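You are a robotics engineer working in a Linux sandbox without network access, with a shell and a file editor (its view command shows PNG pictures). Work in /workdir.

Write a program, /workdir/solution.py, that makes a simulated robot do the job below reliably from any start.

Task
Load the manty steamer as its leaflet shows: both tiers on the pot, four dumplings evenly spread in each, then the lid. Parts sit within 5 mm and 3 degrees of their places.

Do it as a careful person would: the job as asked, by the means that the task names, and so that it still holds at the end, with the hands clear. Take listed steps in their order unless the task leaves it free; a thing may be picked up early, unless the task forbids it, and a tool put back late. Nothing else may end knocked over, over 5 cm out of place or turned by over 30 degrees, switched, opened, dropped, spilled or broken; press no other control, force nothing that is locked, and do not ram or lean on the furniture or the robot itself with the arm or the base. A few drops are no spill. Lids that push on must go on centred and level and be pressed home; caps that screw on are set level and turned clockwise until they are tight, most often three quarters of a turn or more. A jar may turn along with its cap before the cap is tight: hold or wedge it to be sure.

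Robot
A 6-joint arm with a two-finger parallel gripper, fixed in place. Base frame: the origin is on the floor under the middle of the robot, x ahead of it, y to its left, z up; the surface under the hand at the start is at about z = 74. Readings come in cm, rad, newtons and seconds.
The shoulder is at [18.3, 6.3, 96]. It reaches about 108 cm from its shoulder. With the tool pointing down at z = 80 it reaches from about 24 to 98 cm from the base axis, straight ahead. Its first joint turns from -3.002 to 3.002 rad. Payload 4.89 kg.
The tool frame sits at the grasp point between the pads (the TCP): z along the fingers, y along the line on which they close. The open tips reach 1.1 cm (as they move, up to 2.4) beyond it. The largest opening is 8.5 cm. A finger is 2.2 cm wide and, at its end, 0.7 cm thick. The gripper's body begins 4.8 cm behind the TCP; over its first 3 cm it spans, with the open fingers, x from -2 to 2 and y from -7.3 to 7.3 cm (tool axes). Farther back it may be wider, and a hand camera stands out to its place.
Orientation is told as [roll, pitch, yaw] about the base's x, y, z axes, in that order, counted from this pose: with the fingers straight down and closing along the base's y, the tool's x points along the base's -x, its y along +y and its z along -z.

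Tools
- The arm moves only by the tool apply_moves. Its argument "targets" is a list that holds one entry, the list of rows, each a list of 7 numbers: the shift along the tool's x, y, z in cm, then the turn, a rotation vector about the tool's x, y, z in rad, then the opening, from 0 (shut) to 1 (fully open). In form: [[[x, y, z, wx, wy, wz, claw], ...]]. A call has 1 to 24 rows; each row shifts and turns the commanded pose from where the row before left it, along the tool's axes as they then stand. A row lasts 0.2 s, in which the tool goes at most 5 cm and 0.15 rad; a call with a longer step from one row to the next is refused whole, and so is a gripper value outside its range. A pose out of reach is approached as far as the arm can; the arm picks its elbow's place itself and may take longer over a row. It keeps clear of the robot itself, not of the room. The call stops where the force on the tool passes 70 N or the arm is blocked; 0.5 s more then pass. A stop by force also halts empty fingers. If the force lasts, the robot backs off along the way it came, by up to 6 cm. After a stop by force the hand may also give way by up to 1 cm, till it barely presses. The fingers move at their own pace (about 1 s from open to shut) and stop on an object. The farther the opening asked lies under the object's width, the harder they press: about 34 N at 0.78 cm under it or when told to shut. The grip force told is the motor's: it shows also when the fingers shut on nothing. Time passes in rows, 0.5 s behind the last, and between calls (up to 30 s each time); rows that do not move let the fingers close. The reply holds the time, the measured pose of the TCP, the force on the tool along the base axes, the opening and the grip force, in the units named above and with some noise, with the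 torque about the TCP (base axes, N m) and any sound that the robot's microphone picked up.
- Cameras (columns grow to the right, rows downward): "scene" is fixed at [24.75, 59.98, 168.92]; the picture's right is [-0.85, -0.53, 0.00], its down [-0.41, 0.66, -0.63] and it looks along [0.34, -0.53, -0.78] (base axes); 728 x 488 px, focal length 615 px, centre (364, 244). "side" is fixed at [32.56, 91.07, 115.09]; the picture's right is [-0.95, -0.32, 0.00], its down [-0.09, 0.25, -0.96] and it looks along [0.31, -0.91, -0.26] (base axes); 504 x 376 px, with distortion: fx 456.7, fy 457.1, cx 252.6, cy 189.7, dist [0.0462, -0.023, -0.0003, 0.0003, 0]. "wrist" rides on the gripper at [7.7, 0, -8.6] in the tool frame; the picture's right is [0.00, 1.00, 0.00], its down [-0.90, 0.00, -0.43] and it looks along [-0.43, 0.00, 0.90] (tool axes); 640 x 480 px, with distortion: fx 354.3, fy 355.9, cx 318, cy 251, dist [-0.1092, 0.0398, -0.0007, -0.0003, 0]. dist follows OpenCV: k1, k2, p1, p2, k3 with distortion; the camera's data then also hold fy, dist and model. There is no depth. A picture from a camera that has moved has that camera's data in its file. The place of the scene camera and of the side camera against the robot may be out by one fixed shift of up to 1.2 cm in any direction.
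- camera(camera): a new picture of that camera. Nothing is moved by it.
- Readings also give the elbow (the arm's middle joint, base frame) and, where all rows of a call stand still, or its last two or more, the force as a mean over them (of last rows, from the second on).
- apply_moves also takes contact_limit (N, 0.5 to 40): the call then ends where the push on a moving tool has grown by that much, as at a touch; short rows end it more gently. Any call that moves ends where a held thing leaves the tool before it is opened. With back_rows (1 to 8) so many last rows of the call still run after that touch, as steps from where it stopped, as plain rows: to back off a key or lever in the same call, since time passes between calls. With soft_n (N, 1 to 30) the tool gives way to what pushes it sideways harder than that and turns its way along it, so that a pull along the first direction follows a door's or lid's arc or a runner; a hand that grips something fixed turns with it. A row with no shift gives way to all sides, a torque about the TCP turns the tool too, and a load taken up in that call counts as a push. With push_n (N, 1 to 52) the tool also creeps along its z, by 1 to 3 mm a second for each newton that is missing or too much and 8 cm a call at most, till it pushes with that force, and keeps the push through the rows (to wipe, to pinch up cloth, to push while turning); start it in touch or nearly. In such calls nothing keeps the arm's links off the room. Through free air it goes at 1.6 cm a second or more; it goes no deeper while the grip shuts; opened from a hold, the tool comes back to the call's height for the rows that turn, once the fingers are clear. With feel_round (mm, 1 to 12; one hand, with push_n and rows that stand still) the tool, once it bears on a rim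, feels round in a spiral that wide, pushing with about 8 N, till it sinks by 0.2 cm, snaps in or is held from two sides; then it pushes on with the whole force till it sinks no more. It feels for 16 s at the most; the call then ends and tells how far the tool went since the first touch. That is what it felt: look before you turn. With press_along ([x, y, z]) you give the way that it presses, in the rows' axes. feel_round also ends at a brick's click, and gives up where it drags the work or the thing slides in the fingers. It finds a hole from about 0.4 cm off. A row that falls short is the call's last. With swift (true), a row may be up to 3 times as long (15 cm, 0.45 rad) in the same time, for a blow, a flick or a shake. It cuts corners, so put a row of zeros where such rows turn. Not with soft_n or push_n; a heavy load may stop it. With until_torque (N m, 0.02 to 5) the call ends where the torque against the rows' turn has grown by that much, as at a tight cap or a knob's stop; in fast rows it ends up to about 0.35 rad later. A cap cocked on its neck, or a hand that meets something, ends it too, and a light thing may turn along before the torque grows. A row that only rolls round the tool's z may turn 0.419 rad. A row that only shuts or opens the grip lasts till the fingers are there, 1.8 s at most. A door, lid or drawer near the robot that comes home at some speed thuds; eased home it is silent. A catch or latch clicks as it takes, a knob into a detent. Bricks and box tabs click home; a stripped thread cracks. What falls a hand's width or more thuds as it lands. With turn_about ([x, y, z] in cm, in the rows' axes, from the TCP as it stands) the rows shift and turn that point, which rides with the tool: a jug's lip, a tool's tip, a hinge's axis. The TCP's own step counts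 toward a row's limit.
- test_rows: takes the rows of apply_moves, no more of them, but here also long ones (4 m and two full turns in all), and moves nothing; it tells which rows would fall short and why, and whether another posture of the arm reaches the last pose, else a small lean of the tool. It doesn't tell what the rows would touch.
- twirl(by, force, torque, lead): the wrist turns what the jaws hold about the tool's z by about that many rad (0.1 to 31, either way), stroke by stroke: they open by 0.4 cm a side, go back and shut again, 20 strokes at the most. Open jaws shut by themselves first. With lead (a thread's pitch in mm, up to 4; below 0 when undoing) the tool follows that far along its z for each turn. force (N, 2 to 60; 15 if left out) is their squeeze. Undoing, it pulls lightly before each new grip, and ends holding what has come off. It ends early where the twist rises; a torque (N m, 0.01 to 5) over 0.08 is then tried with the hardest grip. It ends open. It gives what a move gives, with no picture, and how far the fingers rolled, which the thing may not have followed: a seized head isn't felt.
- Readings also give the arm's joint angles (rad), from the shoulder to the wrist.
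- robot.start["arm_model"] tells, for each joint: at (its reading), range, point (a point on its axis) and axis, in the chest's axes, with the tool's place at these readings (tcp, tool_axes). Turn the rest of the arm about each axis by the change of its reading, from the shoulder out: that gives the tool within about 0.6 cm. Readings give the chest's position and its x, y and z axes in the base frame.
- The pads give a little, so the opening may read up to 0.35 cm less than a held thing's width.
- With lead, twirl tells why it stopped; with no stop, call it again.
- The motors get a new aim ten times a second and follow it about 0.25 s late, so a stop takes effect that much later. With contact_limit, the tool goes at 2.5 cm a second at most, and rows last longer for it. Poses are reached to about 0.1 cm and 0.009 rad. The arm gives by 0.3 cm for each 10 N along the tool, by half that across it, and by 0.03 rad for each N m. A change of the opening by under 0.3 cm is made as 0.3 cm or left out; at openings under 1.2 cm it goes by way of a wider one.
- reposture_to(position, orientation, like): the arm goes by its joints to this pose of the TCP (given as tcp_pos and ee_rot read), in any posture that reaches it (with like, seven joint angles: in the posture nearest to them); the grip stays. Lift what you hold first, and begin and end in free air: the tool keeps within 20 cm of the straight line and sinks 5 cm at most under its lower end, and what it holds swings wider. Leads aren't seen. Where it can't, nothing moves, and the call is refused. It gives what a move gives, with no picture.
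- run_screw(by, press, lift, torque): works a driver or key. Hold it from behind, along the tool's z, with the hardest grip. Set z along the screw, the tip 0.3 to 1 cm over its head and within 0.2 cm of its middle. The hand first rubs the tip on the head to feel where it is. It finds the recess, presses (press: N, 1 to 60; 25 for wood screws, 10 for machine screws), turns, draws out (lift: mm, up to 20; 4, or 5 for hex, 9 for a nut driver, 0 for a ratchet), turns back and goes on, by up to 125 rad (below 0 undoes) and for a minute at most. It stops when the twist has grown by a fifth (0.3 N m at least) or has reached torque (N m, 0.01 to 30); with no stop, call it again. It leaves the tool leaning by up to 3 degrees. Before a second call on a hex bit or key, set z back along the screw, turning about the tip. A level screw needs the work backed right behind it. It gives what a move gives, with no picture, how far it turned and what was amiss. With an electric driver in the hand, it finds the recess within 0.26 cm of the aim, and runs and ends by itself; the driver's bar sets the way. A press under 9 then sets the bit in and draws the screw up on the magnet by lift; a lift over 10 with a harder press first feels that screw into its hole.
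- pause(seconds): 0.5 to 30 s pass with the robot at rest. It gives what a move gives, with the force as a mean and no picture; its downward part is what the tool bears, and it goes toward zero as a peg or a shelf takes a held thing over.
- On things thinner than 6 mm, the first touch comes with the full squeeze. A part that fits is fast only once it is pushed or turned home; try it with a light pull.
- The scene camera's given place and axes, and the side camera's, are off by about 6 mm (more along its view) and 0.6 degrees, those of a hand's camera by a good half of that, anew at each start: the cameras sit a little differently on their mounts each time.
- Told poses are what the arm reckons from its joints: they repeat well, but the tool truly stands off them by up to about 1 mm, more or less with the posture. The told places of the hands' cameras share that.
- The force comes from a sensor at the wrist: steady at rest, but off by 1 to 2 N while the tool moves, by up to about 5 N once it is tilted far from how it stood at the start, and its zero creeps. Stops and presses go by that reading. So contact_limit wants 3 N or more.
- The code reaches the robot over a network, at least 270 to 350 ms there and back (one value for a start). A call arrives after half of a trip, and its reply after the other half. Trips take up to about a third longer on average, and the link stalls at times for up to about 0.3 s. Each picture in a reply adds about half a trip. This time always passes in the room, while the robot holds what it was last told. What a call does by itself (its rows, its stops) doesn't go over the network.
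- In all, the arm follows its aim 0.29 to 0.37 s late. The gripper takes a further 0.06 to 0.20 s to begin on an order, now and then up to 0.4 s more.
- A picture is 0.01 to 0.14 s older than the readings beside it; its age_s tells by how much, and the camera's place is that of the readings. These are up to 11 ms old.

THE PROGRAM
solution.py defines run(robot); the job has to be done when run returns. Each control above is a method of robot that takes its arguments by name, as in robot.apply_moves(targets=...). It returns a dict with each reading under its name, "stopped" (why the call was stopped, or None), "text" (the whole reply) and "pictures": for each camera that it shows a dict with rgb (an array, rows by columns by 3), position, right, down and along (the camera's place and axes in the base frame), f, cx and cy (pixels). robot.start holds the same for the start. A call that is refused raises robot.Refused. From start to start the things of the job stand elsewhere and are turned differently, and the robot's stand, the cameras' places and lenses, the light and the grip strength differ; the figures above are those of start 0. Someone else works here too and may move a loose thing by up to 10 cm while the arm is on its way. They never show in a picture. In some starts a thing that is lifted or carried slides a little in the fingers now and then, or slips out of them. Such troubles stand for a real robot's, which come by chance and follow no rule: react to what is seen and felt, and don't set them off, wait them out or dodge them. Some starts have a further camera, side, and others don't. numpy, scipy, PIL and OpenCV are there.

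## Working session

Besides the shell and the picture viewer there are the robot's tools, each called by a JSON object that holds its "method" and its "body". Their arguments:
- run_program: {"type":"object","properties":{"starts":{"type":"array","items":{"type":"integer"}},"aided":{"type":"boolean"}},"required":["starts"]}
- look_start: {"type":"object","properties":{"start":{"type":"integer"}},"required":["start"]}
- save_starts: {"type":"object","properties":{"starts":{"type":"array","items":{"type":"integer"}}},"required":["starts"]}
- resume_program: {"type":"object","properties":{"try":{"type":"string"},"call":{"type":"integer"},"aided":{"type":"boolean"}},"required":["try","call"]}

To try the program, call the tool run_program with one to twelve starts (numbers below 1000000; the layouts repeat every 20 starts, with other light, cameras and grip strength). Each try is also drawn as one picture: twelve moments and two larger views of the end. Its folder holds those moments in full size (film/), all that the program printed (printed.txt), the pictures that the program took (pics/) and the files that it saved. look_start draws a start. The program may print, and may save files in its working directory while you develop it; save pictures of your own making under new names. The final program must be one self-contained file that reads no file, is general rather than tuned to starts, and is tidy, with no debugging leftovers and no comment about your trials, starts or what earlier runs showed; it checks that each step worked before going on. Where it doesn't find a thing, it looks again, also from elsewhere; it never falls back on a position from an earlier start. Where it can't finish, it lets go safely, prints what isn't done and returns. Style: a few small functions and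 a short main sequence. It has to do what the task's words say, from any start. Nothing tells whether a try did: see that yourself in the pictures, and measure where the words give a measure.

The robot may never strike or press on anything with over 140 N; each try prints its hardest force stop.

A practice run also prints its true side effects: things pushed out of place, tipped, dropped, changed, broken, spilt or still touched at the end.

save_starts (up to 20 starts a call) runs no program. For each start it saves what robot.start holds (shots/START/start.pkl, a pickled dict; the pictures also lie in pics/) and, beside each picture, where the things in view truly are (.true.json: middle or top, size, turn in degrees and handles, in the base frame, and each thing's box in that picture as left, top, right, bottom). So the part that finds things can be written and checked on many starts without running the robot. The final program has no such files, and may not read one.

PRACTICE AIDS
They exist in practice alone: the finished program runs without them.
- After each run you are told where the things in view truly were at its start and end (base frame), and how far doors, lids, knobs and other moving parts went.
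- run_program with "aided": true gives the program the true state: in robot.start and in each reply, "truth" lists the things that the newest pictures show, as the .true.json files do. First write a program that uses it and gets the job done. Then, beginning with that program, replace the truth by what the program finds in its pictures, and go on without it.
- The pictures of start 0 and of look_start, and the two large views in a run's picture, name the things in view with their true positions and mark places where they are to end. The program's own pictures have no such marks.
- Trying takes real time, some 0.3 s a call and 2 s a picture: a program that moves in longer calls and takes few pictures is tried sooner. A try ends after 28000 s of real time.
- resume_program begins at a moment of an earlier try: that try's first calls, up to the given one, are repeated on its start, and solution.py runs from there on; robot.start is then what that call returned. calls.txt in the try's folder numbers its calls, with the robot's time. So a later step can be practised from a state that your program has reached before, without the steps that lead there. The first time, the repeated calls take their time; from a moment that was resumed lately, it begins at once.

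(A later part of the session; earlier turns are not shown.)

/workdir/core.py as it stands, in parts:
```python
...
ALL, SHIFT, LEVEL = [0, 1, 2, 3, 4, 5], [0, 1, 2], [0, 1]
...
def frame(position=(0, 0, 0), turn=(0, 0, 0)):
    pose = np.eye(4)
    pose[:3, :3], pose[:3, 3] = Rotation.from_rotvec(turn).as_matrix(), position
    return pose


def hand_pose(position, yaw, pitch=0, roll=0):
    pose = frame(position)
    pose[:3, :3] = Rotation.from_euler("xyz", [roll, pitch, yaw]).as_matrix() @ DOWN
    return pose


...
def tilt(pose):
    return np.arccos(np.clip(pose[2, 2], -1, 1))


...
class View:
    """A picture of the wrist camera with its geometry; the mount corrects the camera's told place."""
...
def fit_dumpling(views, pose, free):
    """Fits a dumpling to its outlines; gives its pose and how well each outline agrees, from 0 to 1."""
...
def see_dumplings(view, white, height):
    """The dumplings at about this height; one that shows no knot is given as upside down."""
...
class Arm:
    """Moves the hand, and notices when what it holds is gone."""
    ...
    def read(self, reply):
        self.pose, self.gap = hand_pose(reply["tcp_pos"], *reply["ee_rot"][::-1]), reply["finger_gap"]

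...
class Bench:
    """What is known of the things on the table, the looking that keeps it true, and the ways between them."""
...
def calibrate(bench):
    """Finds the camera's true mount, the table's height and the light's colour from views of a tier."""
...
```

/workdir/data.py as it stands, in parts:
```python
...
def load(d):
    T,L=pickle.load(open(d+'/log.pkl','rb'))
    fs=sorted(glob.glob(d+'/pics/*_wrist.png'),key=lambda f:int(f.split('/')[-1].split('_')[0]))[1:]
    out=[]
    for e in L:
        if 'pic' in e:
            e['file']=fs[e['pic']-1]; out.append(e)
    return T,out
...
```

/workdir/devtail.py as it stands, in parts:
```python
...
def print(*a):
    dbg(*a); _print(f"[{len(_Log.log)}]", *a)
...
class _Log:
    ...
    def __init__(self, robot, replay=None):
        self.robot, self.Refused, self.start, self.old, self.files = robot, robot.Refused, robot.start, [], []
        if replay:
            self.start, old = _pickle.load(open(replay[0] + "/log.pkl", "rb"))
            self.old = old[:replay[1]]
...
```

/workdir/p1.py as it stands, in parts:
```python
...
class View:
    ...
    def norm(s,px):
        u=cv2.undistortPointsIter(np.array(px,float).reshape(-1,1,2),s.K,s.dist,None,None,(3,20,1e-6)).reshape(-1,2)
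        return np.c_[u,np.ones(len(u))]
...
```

View /workdir/v/m.png

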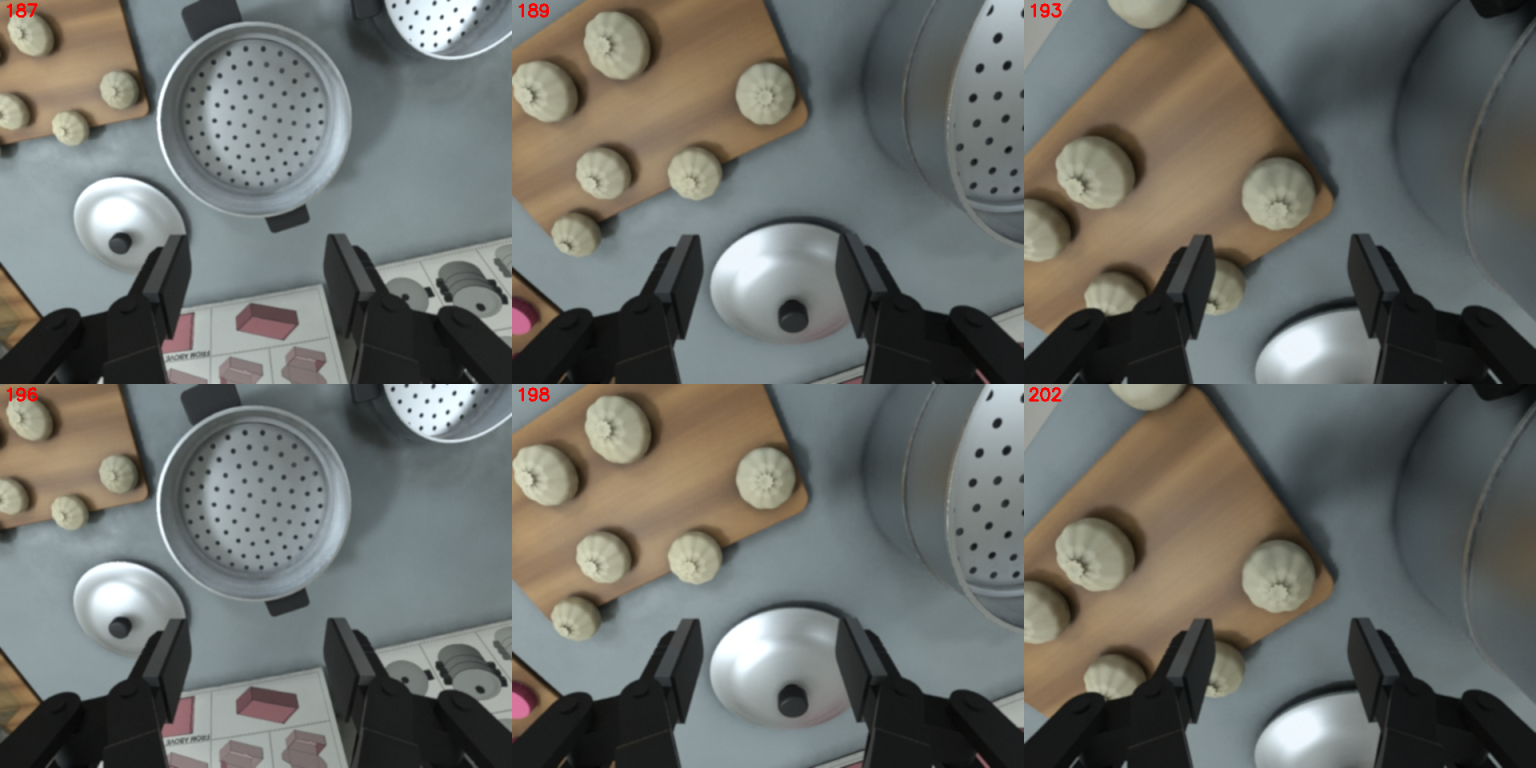

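{"method": "run_program", "body": {"starts": [23,25,27,28]}}

```text
start 23: the program ran to its end; ended at 520 s after 254 calls; force stops 0; side effects: none; picture: runs/013_start23/film.png
truly, at the start (base frame, cm): steamer pot middle [69.6, -15.8, 78.2], turned -89.0 degrees; steamer tier middle [51.8, 11.3, 76.8], turned -95.0 degrees; frozen dumpling middle [54.6, -32.4, 76.9], turned 90.0 degrees; frozen dumpling middle [54.6, -39.8, 76.9], turned 137.0 degrees; frozen dumpling middle [54.6, -47.2, 76.9], turned -176.0 degrees; frozen dumpling middle [60.4, -59.2, 75.7], turned -74.0 degrees; steamer tier middle [75.2, 13.3, 76.8], turned -95.0 degrees; frozen dumpling middle [41.4, -32.2, 76.3], turned 102.0 degrees; frozen dumpling middle [46.8, -39.8, 76.9], turned -35.0 degrees; frozen dumpling middle [46.8, -47.2, 76.9], turned 12.0 degrees; frozen dumpling middle [44.1, -58.1, 76.9], turned -35.0 degrees; steamer lid middle [74.3, -43.7, 76.9], turned -97.0 degrees; dumpling board middle [50.7, -43.5, 74.6], turned -90.0 degrees
truly, at the end (base frame, cm): steamer pot middle [69.6, -15.8, 78.2], turned -89.0 degrees; steamer tier middle [69.8, -15.7, 88.9], turned -88.0 degrees; frozen dumpling middle [73.1, -19.0, 83.6], turned 93.0 degrees; frozen dumpling middle [66.4, -19.1, 83.6], turned 58.0 degrees; frozen dumpling middle [72.8, -12.4, 83.6], turned -85.0 degrees; frozen dumpling middle [72.8, -12.5, 88.2], turned -145.0 degrees; steamer tier middle [69.6, -15.8, 84.3], turned -88.0 degrees; frozen dumpling middle [66.4, -12.5, 88.2], turned 65.0 degrees; frozen dumpling middle [66.2, -12.5, 83.6], turned -15.0 degrees; frozen dumpling middle [73.2, -18.9, 88.2], turned 32.0 degrees; frozen dumpling middle [66.6, -19.0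, 88.2], turned 94.0 degrees; steamer lid middle [69.8, -15.7, 93.6], turned -65.0 degrees
truly, parts that move: light switch rocker turns from -7 (shut) to 7 (open) degrees: 7 at the start, 7 to 7 on the way, 7 at the end; pink bun box right front ear turns from 90 (shut) to 0 (open) degrees: -0 at the start, -0 to -0 on the way, -0 at the end
[53] Trying again: it has slipped out of the fingers.

start 25: the program ran to its end; ended at 738 s after 381 calls; force stops 0; side effects: none; picture: runs/013_start25/film.png
truly, at the start (base frame, cm): steamer pot middle [68.2, -14.5, 78.2], turned -90.0 degrees; steamer tier middle [56.7, 11.7, 76.8], turned -87.0 degrees; frozen dumpling middle [54.9, -31.4, 76.9], turned 154.0 degrees; frozen dumpling middle [59.2, -39.8, 76.9], turned 139.0 degrees; frozen dumpling middle [59.4, -47.2, 76.9], turned -174.0 degrees; frozen dumpling middle [58.0, -60.5, 76.2], turned 105.0 degrees; steamer tier middle [79.6, 13.8, 76.8], turned -90.0 degrees; frozen dumpling middle [47.8, -31.9, 76.9], turned 167.0 degrees; frozen dumpling middle [48.5, -41.2, 76.9], turned -149.0 degrees; frozen dumpling middle [50.7, -50.1, 76.9], turned -163.0 degrees; frozen dumpling middle [48.2, -60.1, 76.3], turned 21.0 degrees; steamer lid middle [78.9, -46.4, 76.9], turned -70.0 degrees
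truly, at the end (base frame, cm): steamer pot middle [68.2, -14.5, 78.2], turned -90.0 degrees; steamer tier middle [68.3, -14.5, 84.3], turned -91.0 degrees; frozen dumpling middle [71.6, -18.0, 83.6], turned 135.0 degrees; frozen dumpling middle [64.9, -18.0, 83.6], turned -131.0 degrees; frozen dumpling middle [71.6, -17.9, 88.2], turned -164.0 degrees; frozen dumpling middle [65.2, -18.0, 88.2], turned 123.0 degrees; steamer tier middle [68.5, -14.5, 88.9], turned -91.0 degrees; frozen dumpling middle [71.6, -11.4, 83.6], turned -103.0 degrees; frozen dumpling middle [65.0, -11.3, 83.6], turned -119.0 degrees; frozen dumpling middle [65.1, -11.2, 88.2], turned -154.0 degrees; frozen dumpling middle [72.0, -11.3, 88.2], turned 171.0 degrees; steamer lid middle [78.9, -46.4, 76.9], turned -70.0 degrees; bun box leaflet middle [106.4, -31.0, 88.3], turned -90.0 degrees; dumpling board middle [55.4, -43.9, 74.6], turned -88.0 degrees
truly, parts that move: pink bun box left front ear turns from 90 (shut) to 0 (open) degrees: -0 at the start, -0 to -0 on the way, -0 at the end; pink bun box right front ear turns from 90 (shut) to 0 (open) degrees: -0 at the start, -0 to -0 on the way, -0 at the end; light switch rocker turns from -7 (shut) to 7 (open) degrees: 7 at the start, 7 to 7 on the way, 7 at the end; pink bun box left inner wall turns from 90 (shut) to 0 (open) degrees: 0 at the start, 0 to 0 on the way, 0 at the end; pink bun box left wall top turns from 90 (shut) to 0 (open) degrees: 0 at the start, 0 to 0 on the way, 0 at the end
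[176] Trying again: the hand does not get to the dumpling.
[183] Trying again: the hand does not get to the dumpling.
[190] Trying again: the hand does not get to the dumpling.
[197] Trying again: the hand does not get to the dumpling.
[206] Trying again: the fingers were stopped on the way to the dumpling.
[213] Trying again: the hand does not get to the dumpling.
[220] Trying again: the hand does not get to the dumpling.
[227] Trying again: the hand does not get to the dumpling.
[236] Trying again: the fingers were stopped on the way to the dumpling.
[298] Trying again: the hand does not get to the lid.
[307] Trying again: the hand does not get to the lid.
[316] Trying again: the hand does not get to the lid.
[325] Trying again: the hand does not get to the lid.
[334] Trying again: the hand does not get to the lid.
[343] Trying again: the hand does not get to the lid.
[352] Trying again: the hand does not get to the lid.
[361] Trying again: the hand does not get to the lid.
[370] Trying again: the hand does not get to the lid.
[379] Trying again: the hand does not get to the lid.
[381] Not done: put on the lid

start 27: the program ran to its end; ended at 771 s after 446 calls; force stops 0; side effects: none; picture: runs/013_start27/film.png
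truly, at the start (base frame, cm): steamer pot middle [69.0, -18.1, 78.2], turned -18.0 degrees; steamer tier middle [52.4, 8.6, 76.8], turned -89.0 degrees; frozen dumpling middle [57.7, -38.0, 76.9], turned 159.0 degrees; frozen dumpling middle [59.3, -45.2, 76.3], turned -87.0 degrees; frozen dumpling middle [53.3, -52.1, 76.9], turned -178.0 degrees; frozen dumpling middle [54.7, -62.7, 76.9], turned 80.0 degrees; steamer tier middle [73.0, 7.5, 76.8], turned -90.0 degrees; frozen dumpling middle [45.0, -34.0, 76.9], turned 19.0 degrees; frozen dumpling middle [44.2, -42.2, 76.9], turned -73.0 degrees; frozen dumpling middle [45.5, -51.9, 76.9], turned 10.0 degrees; frozen dumpling middle [46.4, -64.7, 76.3], turned -96.0 degrees; steamer lid middle [73.5, -51.7, 76.9], turned -4.0 degrees; checked towel middle [56.9, 32.2, 76.0], its own corners [[53.9, 39.1, 74.1], [66.3, 34.2, 74.1], [68.5, 24.7, 74.1], [46.6, 30.2, 74.2]], 22% lying open; steamer leaflet middle [94.5, 8.2, 88.3], turned -87.0 degrees
truly, at the end (base frame, cm): steamer pot middle [69.0, -18.1, 78.2], turned -18.0 degrees; steamer tier middle [69.2, -18.0, 88.9], turned -18.0 degrees; frozen dumpling middle [71.5, -22.2, 88.2], turned 149.0 degrees; frozen dumpling middle [67.1, -13.9, 88.2], turned -145.0 degrees; frozen dumpling middle [67.0, -13.9, 83.6], turned 172.0 degrees; frozen dumpling middle [73.4, -15.9, 88.2], turned 150.0 degrees; steamer tier middle [69.2, -18.1, 84.3], turned -18.0 degrees; frozen dumpling middle [73.4, -15.9, 83.6], turned 99.0 degrees; frozen dumpling middle [71.4, -22.2, 83.6], turned -74.0 degrees; frozen dumpling middle [65.0, -20.2, 83.6], turned 107.0 degrees; frozen dumpling middle [65.2, -20.2, 88.2], turned -45.0 degrees; steamer lid middle [73.5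, -51.7, 76.9], turned -4.0 degrees; bun box leaflet middle [101.4, -36.0, 88.3], turned -90.0 degrees; dumpling board middle [49.6, -48.1, 74.6], turned -92.0 degrees
[197] Trying again: the hand does not get to the dumpling.
[256] Trying again: the hand does not get to the dumpling.
[263] Trying again: the hand does not get to the dumpling.
[331] Trying again: it has slipped out of the fingers.
[363] Trying again: the hand does not get to the lid.
[372] Trying again: the hand does not get to the lid.
[381] Trying again: the hand does not get to the lid.
[390] Trying again: the hand does not get to the lid.
[399] Trying again: the hand does not get to the lid.
[408] Trying again: the hand does not get to the lid.
[417] Trying again: the hand does not get to the lid.
[426] Trying again: the hand does not get to the lid.
[435] Trying again: the hand does not get to the lid.
[444] Trying again: the hand does not get to the lid.
[446] Not done: put on the lid

start 28: the program ran to its end; ended at 370 s after 210 calls; force stops 0; side effects: none; picture: runs/013_start28/film.png
truly, at the start (base frame, cm): steamer pot middle [62.1, -15.0, 78.2], turned -173.0 degrees; steamer tier middle [51.6, 10.2, 76.8], turned -87.0 degrees; frozen dumpling middle [55.0, -30.8, 76.9], turned -107.0 degrees; frozen dumpling middle [57.7, -39.5, 76.9], turned 23.0 degrees; frozen dumpling middle [53.6, -46.8, 76.9], turned 179.0 degrees; frozen dumpling middle [57.0, -54.0, 76.9], turned -164.0 degrees; steamer tier middle [75.7, 6.8, 76.8], turned -179.0 degrees; frozen dumpling middle [41.4, -28.3, 76.3], turned 43.0 degrees; frozen dumpling middle [46.4, -38.8, 76.9], turned -40.0 degrees; frozen dumpling middle [45.8, -46.1, 76.9], turned 7.0 degrees; frozen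 dumpling middle [45.4, -56.2, 76.9], turned -160.0 degrees; steamer lid middle [75.1, -38.9, 76.9], turned -70.0 degrees; dumpling board middle [50.0, -42.8, 74.6], turned -95.0 degrees
truly, at the end (base frame, cm): steamer pot middle [53.4, -12.0, 78.2], turned -172.0 degrees; steamer tier middle [53.4, -11.9, 84.3], turned -171.0 degrees; frozen dumpling middle [55.0, -30.8, 76.9], turned -107.0 degrees; frozen dumpling middle [57.7, -39.5, 76.9], turned 23.0 degrees; frozen dumpling middle [53.6, -46.8, 76.9], turned 179.0 degrees; frozen dumpling middle [57.0, -54.0, 76.9], turned -164.0 degrees; steamer tier middle [75.6, 6.7, 76.8], turned -178.0 degrees; frozen dumpling middle [41.4, -28.3, 76.3], turned 43.0 degrees; frozen dumpling middle [46.4, -38.8, 76.9], turned -40.0 degrees; frozen dumpling middle [45.8, -46.1, 76.9], turned 7.0 degrees; frozen dumpling middle [45.4, -56.2, 76.9], turned -160.0 degrees; steamer lid middle [75.1, -38.9, 76.9], turned -70.0 degrees; dumpling board middle [50.0, -42.8, 74.6], turned -95.0 degrees
truly, parts that move: light switch rocker turns from -7 (shut) to 7 (open) degrees: 7 at the start, 7 to 7 on the way, 7 at the end; pink bun box left outer wall turns from 90 (shut) to 0 (open) degrees: 0 at the start, 0 to 0 on the way, 0 at the end; pink bun box left front ear turns from 90 (shut) to 0 (open) degrees: -0 at the start, -0 to -0 on the way, -0 at the end
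[88] Trying again: the dumpling is no longer where it was.
[96] Trying again: the dumpling is no longer where it was.
[104] Trying again: the dumpling is no longer where it was.
[112] Trying again: the dumpling is no longer where it was.
[120] Trying again: the dumpling is no longer where it was.
[128] Trying again: the dumpling is no longer where it was.
[136] Trying again: the dumpling is no longer where it was.
[144] Trying again: the dumpling is no longer where it was.
[152] Trying again: the dumpling is no longer where it was.
[160] Trying again: the dumpling is no longer where it was.
[168] Trying again: the dumpling is no longer where it was.
[176] Trying again: the dumpling is no longer where it was.
[184] Trying again: the dumpling is no longer where it was.
[192] Trying again: the dumpling is no longer where it was.
[200] Trying again: the dumpling is no longer where it was.
[208] Trying again: the dumpling is no longer where it was.
[210] Not done: fill the first tier, seat the second tier, fill the second tier, put on the lid
```

```bash
cd /workdir && sed -n 26,82p runs/013_start28/log.txt | cut -c1-260; echo ------; grep -n -B3 "Trying again" runs/013_start25/log.txt | sed -n '1,5p;21,25p;46,50p' | cut -c1-420
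```

```text
26 cover>locate>look_at>travel>move n=10 t=55.3 p=[77.57, 6.98, 92.73] r=[ 0.2 -0.2  4.8] gap=8.52 F=[-1.1, 0.0, 1.6] M=[0.0, -0.14, 0.01]
27 cover>locate>look_at>look
28 cover>move_cover>choose>reaches
29 cover>move_cover>pick>travel>move n=7 t=59.5 p=[73.22, -1.75, 85.32] r=[  0.   -0.3 -16.3] gap=2.48 F=[-1.0, 0.8, 0.7] M=[-0.11, -0.14, 0.02]
30 cover>move_cover>pick>look
31 cover>move_cover>pick>take>feel n=4 t=63.6 p=[73.2, -1.66, 78.93] r=[  0.   -0.3 -16.3] gap=2.48 F=[-0.8, 0.3, 0.9] M=[-0.03, -0.1, 0.0]
32 cover>move_cover>pick>take>grip n=1 t=65.5 p=[73.2, -1.66, 78.93] r=[  0.3  -0.3 -16.9] gap=0.48 F=[-0.8, 0.6, 0.7] M=[0.09, -0.21, -0.05]
33 cover>move_cover>put_cover>choose>reaches
34 cover>move_cover>put_cover>travel>move n=13 t=69.4 p=[61.81, -17.6, 90.0] r=[ -0.4  -0.1 -10.5] gap=0.48 F=[-0.9, 0.5, -1.1] M=[-0.23, -0.08, 0.01]
35 cover>move_cover>put_cover>look
   # rim 0.11 [ 0.02 -0.11]
36 cover>move_cover>put_cover>choose>reaches
37 cover>move_cover>put_cover>travel>move n=4 t=72.1 p=[61.71, -17.59, 89.79] r=[  1.3   0.3 -11. ] gap=0.48 F=[-1.0, 0.2, -1.7] M=[-0.19, -0.11, 0.01]
38 cover>move_cover>put_cover>look
   # rim 0.13 [-0.22  0.55]
39 cover>move_cover>put_cover>choose>reaches
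40 cover>move_cover>put_cover>travel>move n=12 t=76.4 p=[73.18, -1.7, 82.15] r=[  1.1   0.5 -16.8] gap=0.48 F=[-0.1, -0.1, -1.2] M=[-0.16, 0.05, 0.02]
41 cover>move_cover>put_cover>look
42 cover>move_cover>put_cover>move n=2 t=78.4 p=[73.19, -1.69, 82.02] r=[  0.2  -0.2 -17.3] gap=0.48 F=[-0.5, 0.1, -1.0] M=[-0.17, -0.02, 0.0]
43 cover>move_cover>put_cover>set_down>feel n=2 t=80.3 p=[73.18, -1.76, 79.73] r=[  0.2  -0.1 -17.3] gap=0.48 F=[-1.0, 0.5, -1.7] M=[-0.23, -0.08, 0.01]
44 cover>move_cover>put_cover>set_down>feel n=8 t=82.5 p=[73.12, -1.84, 78.95] r=[  0.6  -0.2 -16.8] gap=0.48 F=[-0.3, 0.5, -0.9] M=[-0.21, 0.01, 0.02] STOP: stopped in row 7: the force on the tool changed by as much as was asked; the commanded pose now lies o
45 cover>move_cover>put_cover>set_down>grip n=1 t=84.1 p=[73.12, -1.84, 78.97] r=[  0.6  -0.2 -16.8] gap=2.48 F=[-0.6, 0.7, 1.0] M=[-0.11, -0.07, 0.01]
46 cover>move_cover>put_cover>set_down>move n=3 t=85.7 p=[73.08, -1.77, 83.93] r=[  0.3   0.  -16.8] gap=2.48 F=[-0.5, 0.3, 0.4] M=[-0.04, -0.06, -0.01]
47 cover>look_at>travel>move n=11 t=88.9 p=[63.02, -15.16, 104.11] r=[  0.2   0.1 -13.4] gap=2.48 F=[-0.9, 0.0, -0.2] M=[0.0, -0.13, 0.0]
48 cover>look_at>look
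49 cover>locate>look_at>travel>move n=4 t=91.3 p=[63.96, -15.36, 100.72] r=[ -0.2  -0.2 -13.4] gap=2.48 F=[-0.9, 0.1, 0.8] M=[0.0, -0.12, 0.01]
50 cover>locate>look_at>look
51 cover>locate>survey>travel>move n=19 t=96.8 p=[34.69, -64.83, 117.89] r=[ 0.2 -0.2 -0.2] gap=8.48 F=[-1.0, 0.6, 0.5] M=[-0.08, -0.14, 0.0]
52 cover>locate>survey>look
53 cover>locate>survey>travel>move n=11 t=100.6 p=[62.06, -44.96, 117.84] r=[ 0.1 -0.1 -0.2] gap=8.48 F=[-1.1, 0.3, 0.8] M=[-0.06, -0.17, 0.0]
54 cover>locate>survey>look
55 cover>locate>survey>travel>move n=10 t=104.1 p=[67.92, -14.96, 117.92] r=[-0.1  0.1  0.1] gap=8.48 F=[-1.0, 0.0, 0.7] M=[-0.01, -0.15, 0.0]
56 cover>locate>survey>look
57 cover>locate>survey>travel>move n=11 t=107.8 p=[62.01, 20.0, 117.87] r=[-0.1  0.1  0.1] gap=8.48 F=[-1.1, -0.2, 0.6] M=[0.03, -0.16, 0.0]
58 cover>locate>survey>look
59 cover>locate>survey>travel>move n=10 t=111.3 p=[35.08, 30.04, 117.95] r=[-0.1  0.1  0.1] gap=8.48 F=[-0.8, 0.4, 0.7] M=[-0.04, -0.12, 0.0]
60 cover>locate>survey>look
61 cover>locate>look_at>travel>move n=17 t=119.8 p=[55.16, -12.17, 100.84] r=[  0.   -0.3 -12.3] gap=8.48 F=[-1.3, 0.5, 0.8] M=[-0.07, -0.18, 0.02]
62 cover>locate>look_at>look
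63 cover>locate>look_at>travel>move n=10 t=123.5 p=[53.57, 10.62, 92.64] r=[ 0.1  0.2 10.9] gap=8.48 F=[-0.3, 0.0, 0.8] M=[-0.01, -0.03, 0.01]
64 cover>locate>look_at>look
65 cover>move_cover>choose>reaches
66 cover>move_cover>pick>travel>move n=10 t=128.4 p=[46.74, 2.86, 85.33] r=[  0.4  -0.5 -33.5] gap=2.48 F=[-0.8, 0.3, 1.2] M=[-0.06, -0.09, 0.01]
67 cover>move_cover>pick>look
68 cover>move_cover>pick>take>feel n=4 t=132.6 p=[46.79, 2.71, 78.86] r=[  0.    0.  -32.9] gap=2.48 F=[-0.7, -0.1, 0.8] M=[0.0, -0.08, 0.0]
69 cover>move_cover>pick>take>grip n=1 t=134.4 p=[46.8, 2.71, 78.87] r=[  0.3  -0.1 -33.1] gap=0.41 F=[-0.5, 0.2, 1.0] M=[0.12, -0.27, -0.11]
70 cover>move_cover>put_cover>choose>reaches
71 cover>move_cover>put_cover>travel>move n=17 t=139.1 p=[51.04, -10.65, 89.85] r=[   0.2   -0.4 -116.7] gap=0.41 F=[-0.9, 0.2, -1.4] M=[0.05, 0.03, 0.0]
72 cover>move_cover>put_cover>look
   # rim 0.51 [ 0.01 -0.09]
73 cover>move_cover>put_cover>move n=4 t=141.5 p=[45.47, -7.98, 89.36] r=[   0.1   -0.3 -117.8] gap=0.41 F=[-0.1, 0.2, -1.2] M=[0.05, 0.13, -0.01]
74 cover>move_cover>put_cover>set_down>feel n=2 t=143.4 p=[45.45, -7.78, 87.13] r=[   0.1   -0.3 -117.8] gap=0.41 F=[-1.2, 0.7, -1.3] M=[-0.03, -0.01, 0.01]
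75 cover>move_cover>put_cover>set_down>feel n=8 t=145.6 p=[45.51, -7.89, 86.37] r=[   0.6   -0.1 -117.8] gap=0.41 F=[-1.0, 0.9, 0.6] M=[-0.1, -0.2, -0.03] STOP: stopped in row 7: the force on the tool changed by as much as was asked; the commanded pose now lie
76 cover>move_cover>put_cover>set_down>grip n=1 t=147.6 p=[45.5, -7.89, 86.37] r=[   0.6   -0.1 -117.8] gap=2.48 F=[-1.1, 0.9, 1.0] M=[-0.14, -0.16, 0.01]
77 cover>move_cover>put_cover>set_down>move n=3 t=149.2 p=[45.45, -7.88, 91.36] r=[   0.6   -0.1 -117.8] gap=2.48 F=[-1.0, 0.0, 0.6] M=[-0.01, -0.15, -0.01]
78 cover>look_at>travel>move n=19 t=154.0 p=[54.32, -12.1, 104.09] r=[  0.2   0.  -12.4] gap=2.48 F=[-1.0, 0.7, 1.1] M=[-0.12, -0.13, 0.01]
79 cover>look_at>look
------
180-174 fill>locate>look_at>look
181-175 fill>pick_dumpling>choose>reaches
182-176 fill>pick_dumpling>pick>travel>move n=17 t=351.7 p=[61.19, -62.34, 110.03] r=[ -0.3   0.  -46.2] gap=6.01 F=[0.5, -0.3, 0.0] M=[0.04, 0.08, -0.01] TEXT: t: 351.7 tcp_pos: [61.19, -62.34, 110.03] ee_rot: [-0.005, 0.0, -0.806] contact_force: [0.5, -0.3, 0.0] wrist_torque: [0.04, 0.08, -0.01] finger_gap: 6.01 gripper_force: 0.1 joint angles: [-1.007, 1.054, 0.0, 0.061, 1.117, 1.576, -0.199] elbow: [26.3, -30.8, 
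183:   # Trying again: the hand does not get to the dumpling.
--
214-204 fill>pick_dumpling>pick>travel>move n=23 t=409.7 p=[56.15, -62.51, 83.82] r=[ -0.1 -19.9  49.9] gap=6.01 F=[0.6, -0.8, 0.8] M=[0.05, 0.08, 0.06]
215-205 fill>pick_dumpling>pick>look
216-206 fill>pick_dumpling>pick>take>feel n=4 t=414.6 p=[57.71, -60.73, 77.25] r=[  0.  -19.8  49.9] gap=6.05 F=[-0.1, -0.8, 0.6] M=[0.05, -0.01, 0.03] STOP: stopped in row 4: the force on the tool changed by as much as was asked; the commanded pose now lies on the row's line, as far along as the tool got
217:   # Trying again: the fingers were stopped on the way to the dumpling.
--
313-296 cover>locate>look_at>look
314-297 cover>move_cover>choose>reaches
315-298 cover>move_cover>pick>travel>move n=13 t=617.4 p=[78.21, -42.29, 109.73] r=[ -0.2  -0.5 -30.9] gap=6.05 F=[0.3, -0.1, -0.4] M=[0.01, 0.04, -0.02] TEXT: t: 617.4 tcp_pos: [78.21, -42.29, 109.73] ee_rot: [-0.004, -0.009, -0.539] contact_force: [0.3, -0.1, -0.4] wrist_torque: [0.01, 0.04, -0.02] finger_gap: 6.05 gripper_force: 0.1 joint angles: [-0.689, 1.073, 0.0, 0.033, 1.115, 1.573, -0.152] elbow: [35.19, -23
316:   # Trying again: the hand does not get to the lid.
--
```

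```bash
cd /workdir && sed -n 33,52p runs/013_start23/log.txt | cut -c1-260; grep -n -B3 "Trying again" runs/013_start27/log.txt | sed -n '1,5p;21,25p' | cut -c1-420
```

```text
33 cover>move_cover>put_cover>choose>reaches
34 cover>move_cover>put_cover>travel>move n=15 t=72.9 p=[68.33, -17.95, 90.0] r=[  0.    0.3 -35.1] gap=0.36 F=[-0.1, 0.3, -1.8] M=[-0.17, 0.08, 0.02]
35 cover>move_cover>put_cover>look
   # rim 0.56 [ 0.   -0.03]
36 cover>move_cover>put_cover>move n=4 t=75.2 p=[64.63, -22.98, 89.27] r=[  0.3  -0.3 -35.8] gap=0.36 F=[0.5, 0.3, -2.0] M=[-0.16, 0.16, 0.0]
37 cover>move_cover>put_cover>set_down>feel n=2 t=77.1 p=[64.52, -22.98, 87.11] r=[  0.3  -0.3 -35.7] gap=0.36 F=[-0.4, -0.3, -1.6] M=[-0.09, 0.03, 0.04]
38 cover>move_cover>put_cover>set_down>feel n=9 t=79.3 p=[64.51, -23.04, 86.44] r=[  0.5  -0.3 -35.8] gap=0.36 F=[0.0, -0.1, -0.9] M=[-0.04, 0.03, 0.01] STOP: stopped in row 7: the force on the tool changed by as much as was asked; the commanded pose now lies 
39 cover>move_cover>put_cover>set_down>grip n=1 t=81.0 p=[64.52, -23.03, 86.44] r=[  0.5  -0.3 -35.7] gap=2.49 F=[-0.2, -0.1, 0.6] M=[0.01, -0.03, 0.02]
40 cover>move_cover>put_cover>set_down>move n=3 t=82.6 p=[64.55, -23.05, 91.44] r=[  0.5  -0.3 -35.7] gap=2.49 F=[-0.4, -0.3, -0.2] M=[0.03, -0.07, 0.01]
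41 cover>look_at>travel>move n=8 t=85.2 p=[70.58, -15.97, 104.13] r=[ -0.2  -0.1 -13.1] gap=2.49 F=[-0.5, -1.0, 0.3] M=[0.14, -0.09, 0.02]
42 cover>look_at>look
   # cover [ 0.25 -0.05  0.03  0.01  0.08]
43 fill>locate>look_at>travel>move n=4 t=87.8 p=[71.31, -16.17, 105.33] r=[  0.    0.3 -12.7] gap=2.49 F=[-0.7, -0.1, 0.2] M=[0.0, -0.1, 0.02]
44 fill>locate>look_at>look
45 fill>locate>look_at>travel>move n=12 t=92.1 p=[58.59, -35.95, 91.29] r=[  0.3   0.  -31.9] gap=2.49 F=[-0.4, 0.0, 0.6] M=[-0.01, -0.06, 0.03]
46 fill>locate>look_at>look
47 fill>pick_dumpling>choose>reaches
48 fill>pick_dumpling>pick>travel>move n=7 t=96.7 p=[54.62, -32.43, 84.11] r=[ -0.1  -0.2 -49.5] gap=6.0 F=[0.1, 0.3, 0.4] M=[-0.04, 0.0, 0.03]
49 fill>pick_dumpling>pick>look
50 fill>pick_dumpling>pick>take>feel n=4 t=100.9 p=[54.69, -32.37, 77.61] r=[ -0.1  -0.2 -50. ] gap=6.0 F=[-0.1, -0.1, 0.5] M=[0.01, -0.02, 0.02]
201-195 fill>locate>look_at>look
202-196 fill>pick_dumpling>choose>reaches
203-197 fill>pick_dumpling>pick>travel>move n=14 t=392.5 p=[47.32, -68.42, 95.93] r=[  0.   20.3 -79.1] gap=6.04 F=[0.7, -0.8, -0.4] M=[0.17, 0.08, 0.01] TEXT: t: 392.5 tcp_pos: [47.32, -68.42, 95.93] ee_rot: [0.0, 0.355, -1.381] contact_force: [0.7, -0.8, -0.4] wrist_torque: [0.17, 0.08, 0.01] finger_gap: 6.04 gripper_force: 0.1 joint angles: [-1.213, 1.234, 0.0, 0.026, 0.909, 1.513, 0.157] elbow: [20.71, -37.29, 11
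204:   # Trying again: the hand does not get to the dumpling.
--
373-361 cover>locate>look_at>look
374-362 cover>move_cover>choose>reaches
375-363 cover>move_cover>pick>travel>move n=12 t=648.4 p=[73.72, -49.16, 109.71] r=[  0.   -0.4 -39.9] gap=6.01 F=[0.2, 0.6, 0.2] M=[-0.08, 0.06, 0.0] TEXT: t: 648.4 tcp_pos: [73.72, -49.16, 109.71] ee_rot: [0.0, -0.007, -0.696] contact_force: [0.2, 0.6, 0.2] wrist_torque: [-0.08, 0.06, 0.0] finger_gap: 6.01 gripper_force: 0.0 joint angles: [-0.789, 1.08, 0.0, 0.019, 1.107, 1.569, -0.093] elbow: [32.9, -26.09, 116.0]
376:   # Trying again: the hand does not get to the lid.
--
```

```bash
cd /workdir && cat > solution.py <<'EOF'
def show(r):
    print(r["text"][:700].replace("\n"," "))
    for t in r.get("truth",[]):
        if t["name"] in ("steamer pot","steamer tier"): print({k:t[k] for k in ("name","centre","yaw","tilt")})
def run(robot):
    show(robot.start)
    show(robot.camera(camera="wrist"))
    show(robot.camera(camera="scene"))
    for i in range(3):
        show(robot.apply_moves(targets=[[[0,0,-0.7,0,0,0,0]]]))
    show(robot.camera(camera="scene"))
EOF
```

```text
(no output)
```

{"method": "resume_program", "body": {"try": "012_start23", "call": 37, "aided": true}}

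```text
start 23: the program ran to its end; ended at 83 s after 6 calls; force stops 0; side effects: ms tier1 is still touched; picture: runs/014_start23/film.png
truly, at the start (base frame, cm): steamer pot middle [69.6, -15.8, 78.2], turned -89.0 degrees; steamer tier middle [51.8, 11.3, 76.8], turned -95.0 degrees; frozen dumpling middle [54.6, -32.4, 76.9], turned 90.0 degrees; frozen dumpling middle [54.6, -39.8, 76.9], turned 137.0 degrees; frozen dumpling middle [54.6, -47.2, 76.9], turned -176.0 degrees; frozen dumpling middle [60.4, -59.2, 75.7], turned -74.0 degrees; steamer tier middle [75.2, 13.3, 76.8], turned -95.0 degrees; frozen dumpling middle [41.4, -32.2, 76.3], turned 102.0 degrees; frozen dumpling middle [46.8, -39.8, 76.9], turned -35.0 degrees; frozen dumpling middle [46.8, -47.2, 76.9], turned 12.0 degrees; frozen dumpling middle [44.1, -58.1, 76.9], turned -35.0 degrees; steamer lid middle [74.3, -43.7, 76.9], turned -97.0 degrees; dumpling board middle [50.7, -43.5, 74.6], turned -90.0 degrees
truly, at the end (base frame, cm): steamer pot middle [69.7, -15.9, 78.2], turned -89.0 degrees; steamer tier middle [51.8, 11.3, 76.8], turned -95.0 degrees; frozen dumpling middle [54.6, -32.4, 76.9], turned 90.0 degrees; frozen dumpling middle [54.6, -39.8, 76.9], turned 137.0 degrees; frozen dumpling middle [54.6, -47.2, 76.9], turned -176.0 degrees; frozen dumpling middle [60.4, -59.2, 75.7], turned -74.0 degrees; steamer tier middle [69.3, -16.3, 84.7], turned -94.0 degrees; frozen dumpling middle [41.4, -32.2, 76.3], turned 102.0 degrees; frozen dumpling middle [46.8, -39.8, 76.9], turned -35.0 degrees; frozen dumpling middle [46.8, -47.2, 76.9], turned 12.0 degrees; frozen dumpling middle [44.1, -58.1, 76.9], turned -35.0 degrees; steamer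 lid middle [74.3, -43.7, 76.9], turned -97.0 degrees; dumpling board middle [50.7, -43.5, 74.6], turned -90.0 degrees; bun box leaflet middle [101.4, -31.0, 88.3], turned -90.0 degrees
truly, parts that move: light switch rocker turns from -7 (shut) to 7 (open) degrees: 7 at the start, 7 to 7 on the way, 7 at the end
': 0}
taken
{'name': 'steamer pot', 'centre': [69.7, -15.9, 78.2], 'yaw': -89.0, 'tilt': 0}
{'name': 'steamer tier', 'centre': [51.8, 11.3, 76.8], 'yaw': -95.0, 'tilt': 0}
{'name': 'steamer tier', 'centre': [69.7, -15.8, 84.3], 'yaw': -94.0, 'tilt': 0}
t: 79.5 tcp_pos: [64.59, -23.06, 89.6] ee_rot: [0.0, 0.0, -0.614] contact_force: [-0.1, -0.2, -1.7] wrist_torque: [-0.02, 0.0, 0.02] finger_gap: 0.55 gripper_force: 20.2 joint angles: [-0.59, 0.442, 0.0, 1.682, 2.124, 1.571, 0.024] elbow: [21.48, -9.5, 134.4] joints allow a turn about the tool's z of: [2.967, -2.967] chest position: [-0.01, 0.01, 96.01] chest axes: [[1.0, 0.0, 0.0], [0.0, 1.0, 0.0], [0.0, 0.0, 1.0]]
{'name': 'steamer pot', 'centre': [69.7, -15.9, 78.2], 'yaw': -89.0, 'tilt': 0}
{'name': 'steamer tier', 'centre': [51.8, 11.3, 76.8], 'yaw': -95.0, 'tilt': 0}
{'name': 'steamer tier', 'centre': [69.6, -15.8, 84.6], 'yaw': -94.0, 'tilt': 2}
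t: 80.8 tcp_pos: [64.61, -23.07, 90.32] ee_rot: [0.002, 0.0, -0.614] contact_force: [-0.1, -0.5, -1.8] wrist_torque: [-0.09, 0.04, -0.01] finger_gap: 0.55 gripper_force: 20.2 joint angles: [-0.59, 0.433, 0.0, 1.674, 2.107, 1.569, 0.024] elbow: [21.19, -9.3, 134.61] joints allow a turn about the tool's z of: [2.967, -2.967] chest position: [-0.01, 0.01, 96.01] chest axes: [[1.0, 0.0, 0.0], [0.0, 1.0, 0.0], [0.0, 0.0, 1.0]]
{'name': 'steamer pot', 'centre': [69.7, -15.9, 78.2], 'yaw': -89.0, 'tilt': 0}
{'name': 'steamer tier', 'centre': [51.8, 11.3, 76.8], 'yaw': -95.0, 'tilt': 0}
{'name': 'steamer tier', 'centre': [69.5, -16.0, 84.9], 'yaw': -94.0, 'tilt': 5}
t: 82.0 tcp_pos: [64.59, -23.09, 91.03] ee_rot: [0.005, -0.002, -0.614] contact_force: [0.0, -0.2, -1.6] wrist_torque: [-0.06, 0.0, -0.03] finger_gap: 0.55 gripper_force: 20.8 joint angles: [-0.592, 0.424, 0.0, 1.669, 2.094, 1.566, 0.023] elbow: [20.92, -9.19, 134.69] joints allow a turn about the tool's z of: [2.967, -2.967] chest position: [-0.01, 0.01, 96.01] chest axes: [[1.0, 0.0, 0.0], [0.0, 1.0, 0.0], [0.0, 0.0, 1.0]]
{'name': 'steamer pot', 'centre': [69.7, -15.9, 78.2], 'yaw': -89.0, 'tilt': 0}
{'name': 'steamer tier', 'centre': [51.8, 11.3, 76.8], 'yaw': -95.0, 'tilt': 0}
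{'name': 'steamer tier', 'centre': [69.3, -16.3, 84.7], 'yaw': -94.0, 'tilt': 11}
taken
{'name': 'steamer pot', 'centre': [69.7, -15.9, 78.2], 'yaw': -89.0, 'tilt': 0}
{'name': 'steamer tier', 'centre': [51.8, 11.3, 76.8], 'yaw': -95.0, 'tilt': 0}
{'name': 'steamer tier', 'centre': [69.3, -16.3, 84.7], 'yaw': -94.0, 'tilt': 11}
```

```bash
cd /workdir && cat > rp.py <<'EOF'
"""offline replay of a logged run through the current core; stops at the first mismatch"""
import pickle,cv2,numpy as np,sys,importlib
import core
from core import *
np.set_printoptions(precision=2,suppress=True,linewidth=200)
core.dbg=lambda *a:None
class End(BaseException): pass
class Fake:
    class Refused(Exception): pass
    def __init__(s,d,upto=10**9):
        s.start,s.log=pickle.load(open(d+'/log.pkl','rb')); s.n=0; s.upto=min(upto,len(s.log))
    def __getattr__(s,name):
        def call(**kw):
            if s.n>=s.upto or s.log[s.n][0]!=name: raise End
            s.n+=1; return reply(s.log[s.n-1])
        return call
def reply(e):
    r=dict(e[2]); r['pictures']={k:dict(p,rgb=cv2.imdecode(p['png'],1)) for k,p in r['pictures'].items()}; return r
def calibrated(d):
    """bench after the calibration of that run, from its logged pictures"""
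    f=Fake(d); b=Bench(Arm(f))
    try: calibrate(b)
    except End: pass
    return b,f
def view(f,b,n): return View(reply(f.log[n-1])['pictures']['wrist'],b.arm.mount)
EOF
cat > t.py <<'EOF'
from rp import *
b,f=calibrated('runs/013_start28')
print(b.table,b.white,b.arm.mount[:3,3])
import re
L=open('runs/013_start28/log.txt').read().split('\n')
for l in L[82:92]: print(l[:150])
v1,v2=view(f,b,85),view(f,b,88)
for p in see_dumplings(v1,b.white,b.table+2.5): print(p[:3,3],np.degrees(tilt(p)),fit_dumpling([v1],p,SHIFT)[1])
g=frame((55,-30.8,76.9))
for v in (v1,v2):
    p,m=fit_dumpling([v],g,SHIFT); print(p[:3,3],m)
print(fit_dumpling([v1,v2],g,SHIFT))
EOF
python3 t.py
cat > t2.py <<'EOF'
from rp import *
for d in ('runs/013_start23','runs/013_start27'):
    st,log=pickle.load(open(d+'/log.pkl','rb'))
    P=lambda r: hand_pose(r['tcp_pos'],*r['ee_rot'][::-1])
    C=P(st); k=0
    for i,(n,kw,r) in enumerate(log[:70]):
        if n!='apply_moves': continue
        C0=C.copy()
        for row in kw['targets'][0]: C=C@frame(row[:3],row[3:6])
        M=P(r)
        if r['stopped']:
            way=C[:3,3]-C0[:3,3]; way/=np.linalg.norm(way)
            C[:3,3]+=way*((M[:3,3]-C[:3,3])@way)
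        if d.endswith('23') and i>20: print(i+1,M[:3,3]-C[:3,3],np.degrees(Rotation.from_matrix(M[:3,:3]@C[:3,:3].T).as_rotvec()),'moved',C[:3,3]-C0[:3,3],bool(r['stopped']))
EOF
python3 t2.py
```

```text
73.97728039477018 [0.94 1.   1.01] [-0.14  0.17  0.36]
   # cover [ 0.2   0.02  0.08  0.01 -0.17]
80 fill>locate>look_at>travel>move n=4 t=156.6 p=[55.21, -12.19, 105.37] r=[ -0.1   0.3 -12.4] gap=2.48 F=[-0.9, 0.3, 0.5] M=[-0.07, -0.13, 0.01]
81 fill>locate>look_at>look
82 fill>locate>look_at>travel>move n=13 t=161.2 p=[50.88, -42.43, 91.83] r=[  0.2  -0.2 -39.9] gap=2.48 F=[-0.7, 0.6, 0.9] M=[-0.09, -0.09, 0.02]
83 fill>locate>look_at>look
84 fill>locate>look_at>travel>move n=6 t=164.1 p=[59.64, -33.77, 91.32] r=[  0.    0.  -29.7] gap=2.48 F=[-1.4, 0.5, 1.2] M=[-0.08, -0.2, 0.0]
85 fill>locate>look_at>look
86 fill>pick_dumpling>choose>reaches
87 fill>pick_dumpling>pick>travel>move n=6 t=168.4 p=[55.05, -30.75, 84.45] r=[  0.   -0.1 -39.9] gap=6.0 F=[-1.1, 0.8, 0.9] M=[-0.13, -0.14, 0.0]
88 fill>pick_dumpling>pick>look
[ 55.   -30.8   77.16] 0.37890187129532166 [np.float64(0.7702756898621518)]
[ 46.49 -38.61  77.11] 0.6760588541901217 [np.float64(0.8021004326504956)]
[ 57.7  -39.3   77.12] 1.2830740101176223 [np.float64(0.909377783289382)]
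[ 45.88 -45.97  76.96] 2.9444562752994576 [np.float64(0.800927000752587)]
[ 53.56 -46.55  77.03] 2.3998195093630312 [np.float64(0.8120666250639199)]
[ 57.06 -54.17  76.45] 180.0 [np.float64(0.872528868257632)]
[ 55.   -30.8   77.21] [np.float64(0.7710056689232379)]
[ 54.62 -30.08  78.78] [np.float64(0.593068753288219)]
(array([[  1.  ,   0.  ,   0.  ,  55.01],
       [  0.  ,   1.  ,   0.  , -30.8 ],
       [  0.  ,   0.  ,   1.  ,  76.92],
       [  0.  ,   0.  ,   0.  ,   1.  ]]), [np.float64(0.7442191706045579), np.float64(0.5703709228083045)])
22 [81.48 95.76 56.67] [-58.83  33.76   2.37] moved [-22.31 -51.63 -48.66] False
24 [66.16 67.36 81.27] [-58.92  33.78   2.14] moved [  9.01  -7.56 -36.64] False
26 [70.29 76.69 49.3 ] [-59.05  33.75   2.17] moved [ 1.66 20.51 23.77] False
29 [63.97 65.25 53.88] [-59.12  33.57   2.22] moved [ -1.4    4.41 -11.89] False
31 [60.87 60.16 49.87] [-58.76  33.63   1.99] moved [ 3.11  5.05 -2.36] False
32 [60.88 60.15 49.85] [-58.64  33.61   1.87] moved [0. 0. 0.] False
34 [60.17 57.1  77.23] [-58.96  33.82   2.32] moved [ -0.28 -21.51 -16.31] False
36 [58.08 53.04 82.54] [-59.04  33.81   2.31] moved [-1.61 -0.97 -6.04] False
37 [57.01 51.32 81.26] [-59.09  33.73   2.47] moved [ 0.97  1.73 -0.88] False
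38 [39.   22.8  94.83] [-58.91  33.56   2.51] moved [ 18.    28.46 -14.24] True
39 [39.01 22.81 94.83] [-58.95  33.5    2.61] moved [0. 0. 0.] False
40 [41.43 26.76 97.94] [-58.95  33.5    2.61] moved [-2.39 -3.96  1.89] False
41 [50.11 42.01 97.48] [-59.09  33.63   2.22] moved [-2.65 -8.18 13.15] False
43 [50.71 43.1  98.03] [-59.01  33.92   2.45] moved [ 0.13 -1.28  0.65] False
45 [ 37.36  18.82 111.01] [-58.72  33.86   2.15] moved [  0.64   4.49 -27.02] False
48 [ 34.16  13.6  105.39] [-59.12  33.52   2.49] moved [-0.78  8.74 -1.56] False
50 [ 31.07   8.44 101.32] [-59.44  33.45   2.34] moved [ 3.16  5.22 -2.43] False
51 [ 31.05   8.46 101.32] [-59.17  33.66   2.48] moved [0. 0. 0.] False
53 [15.55 56.47 22.32] [-57.19  37.05  -3.3 ] moved [ 22.35 -43.53  94.59] True
54 [20.75 65.14 29.12] [-57.16  36.98  -3.26] moved [-5.18 -8.59  4.03] False
55 [27.11 73.7  15.84] [-57.03  36.98  -3.29] moved [ 3.49  3.05 14.54] False
57 [ 9.18 47.71 34.06] [-57.29  36.99  -3.  ] moved [  5.38  -0.81 -32.14] False
59 [12.85 52.81 28.86] [-57.19  37.09  -3.24] moved [-2.35  2.41  7.07] False
62 [ 8.79 46.05 22.91] [-56.9   37.07  -3.37] moved [-0.78 10.37 -3.16] False
64 [ 5.63 40.92 18.91] [-57.18  37.    -3.23] moved [ 3.17  5.15 -2.45] False
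65 [ 5.63 40.92 18.93] [-57.18  37.    -3.23] moved [0. 0. 0.] False
67 [20.61 63.17  9.24] [-56.96  37.19  -3.33] moved [ 3.7  -9.9  25.08] False
69 [18.29 59.39  6.36] [-57.31  36.97  -3.37] moved [ 1.3   4.33 -1.93] False
70 [16.83 56.94  4.59] [-57.44  37.17  -3.15] moved [ 1.41  2.33 -1.15] False
```

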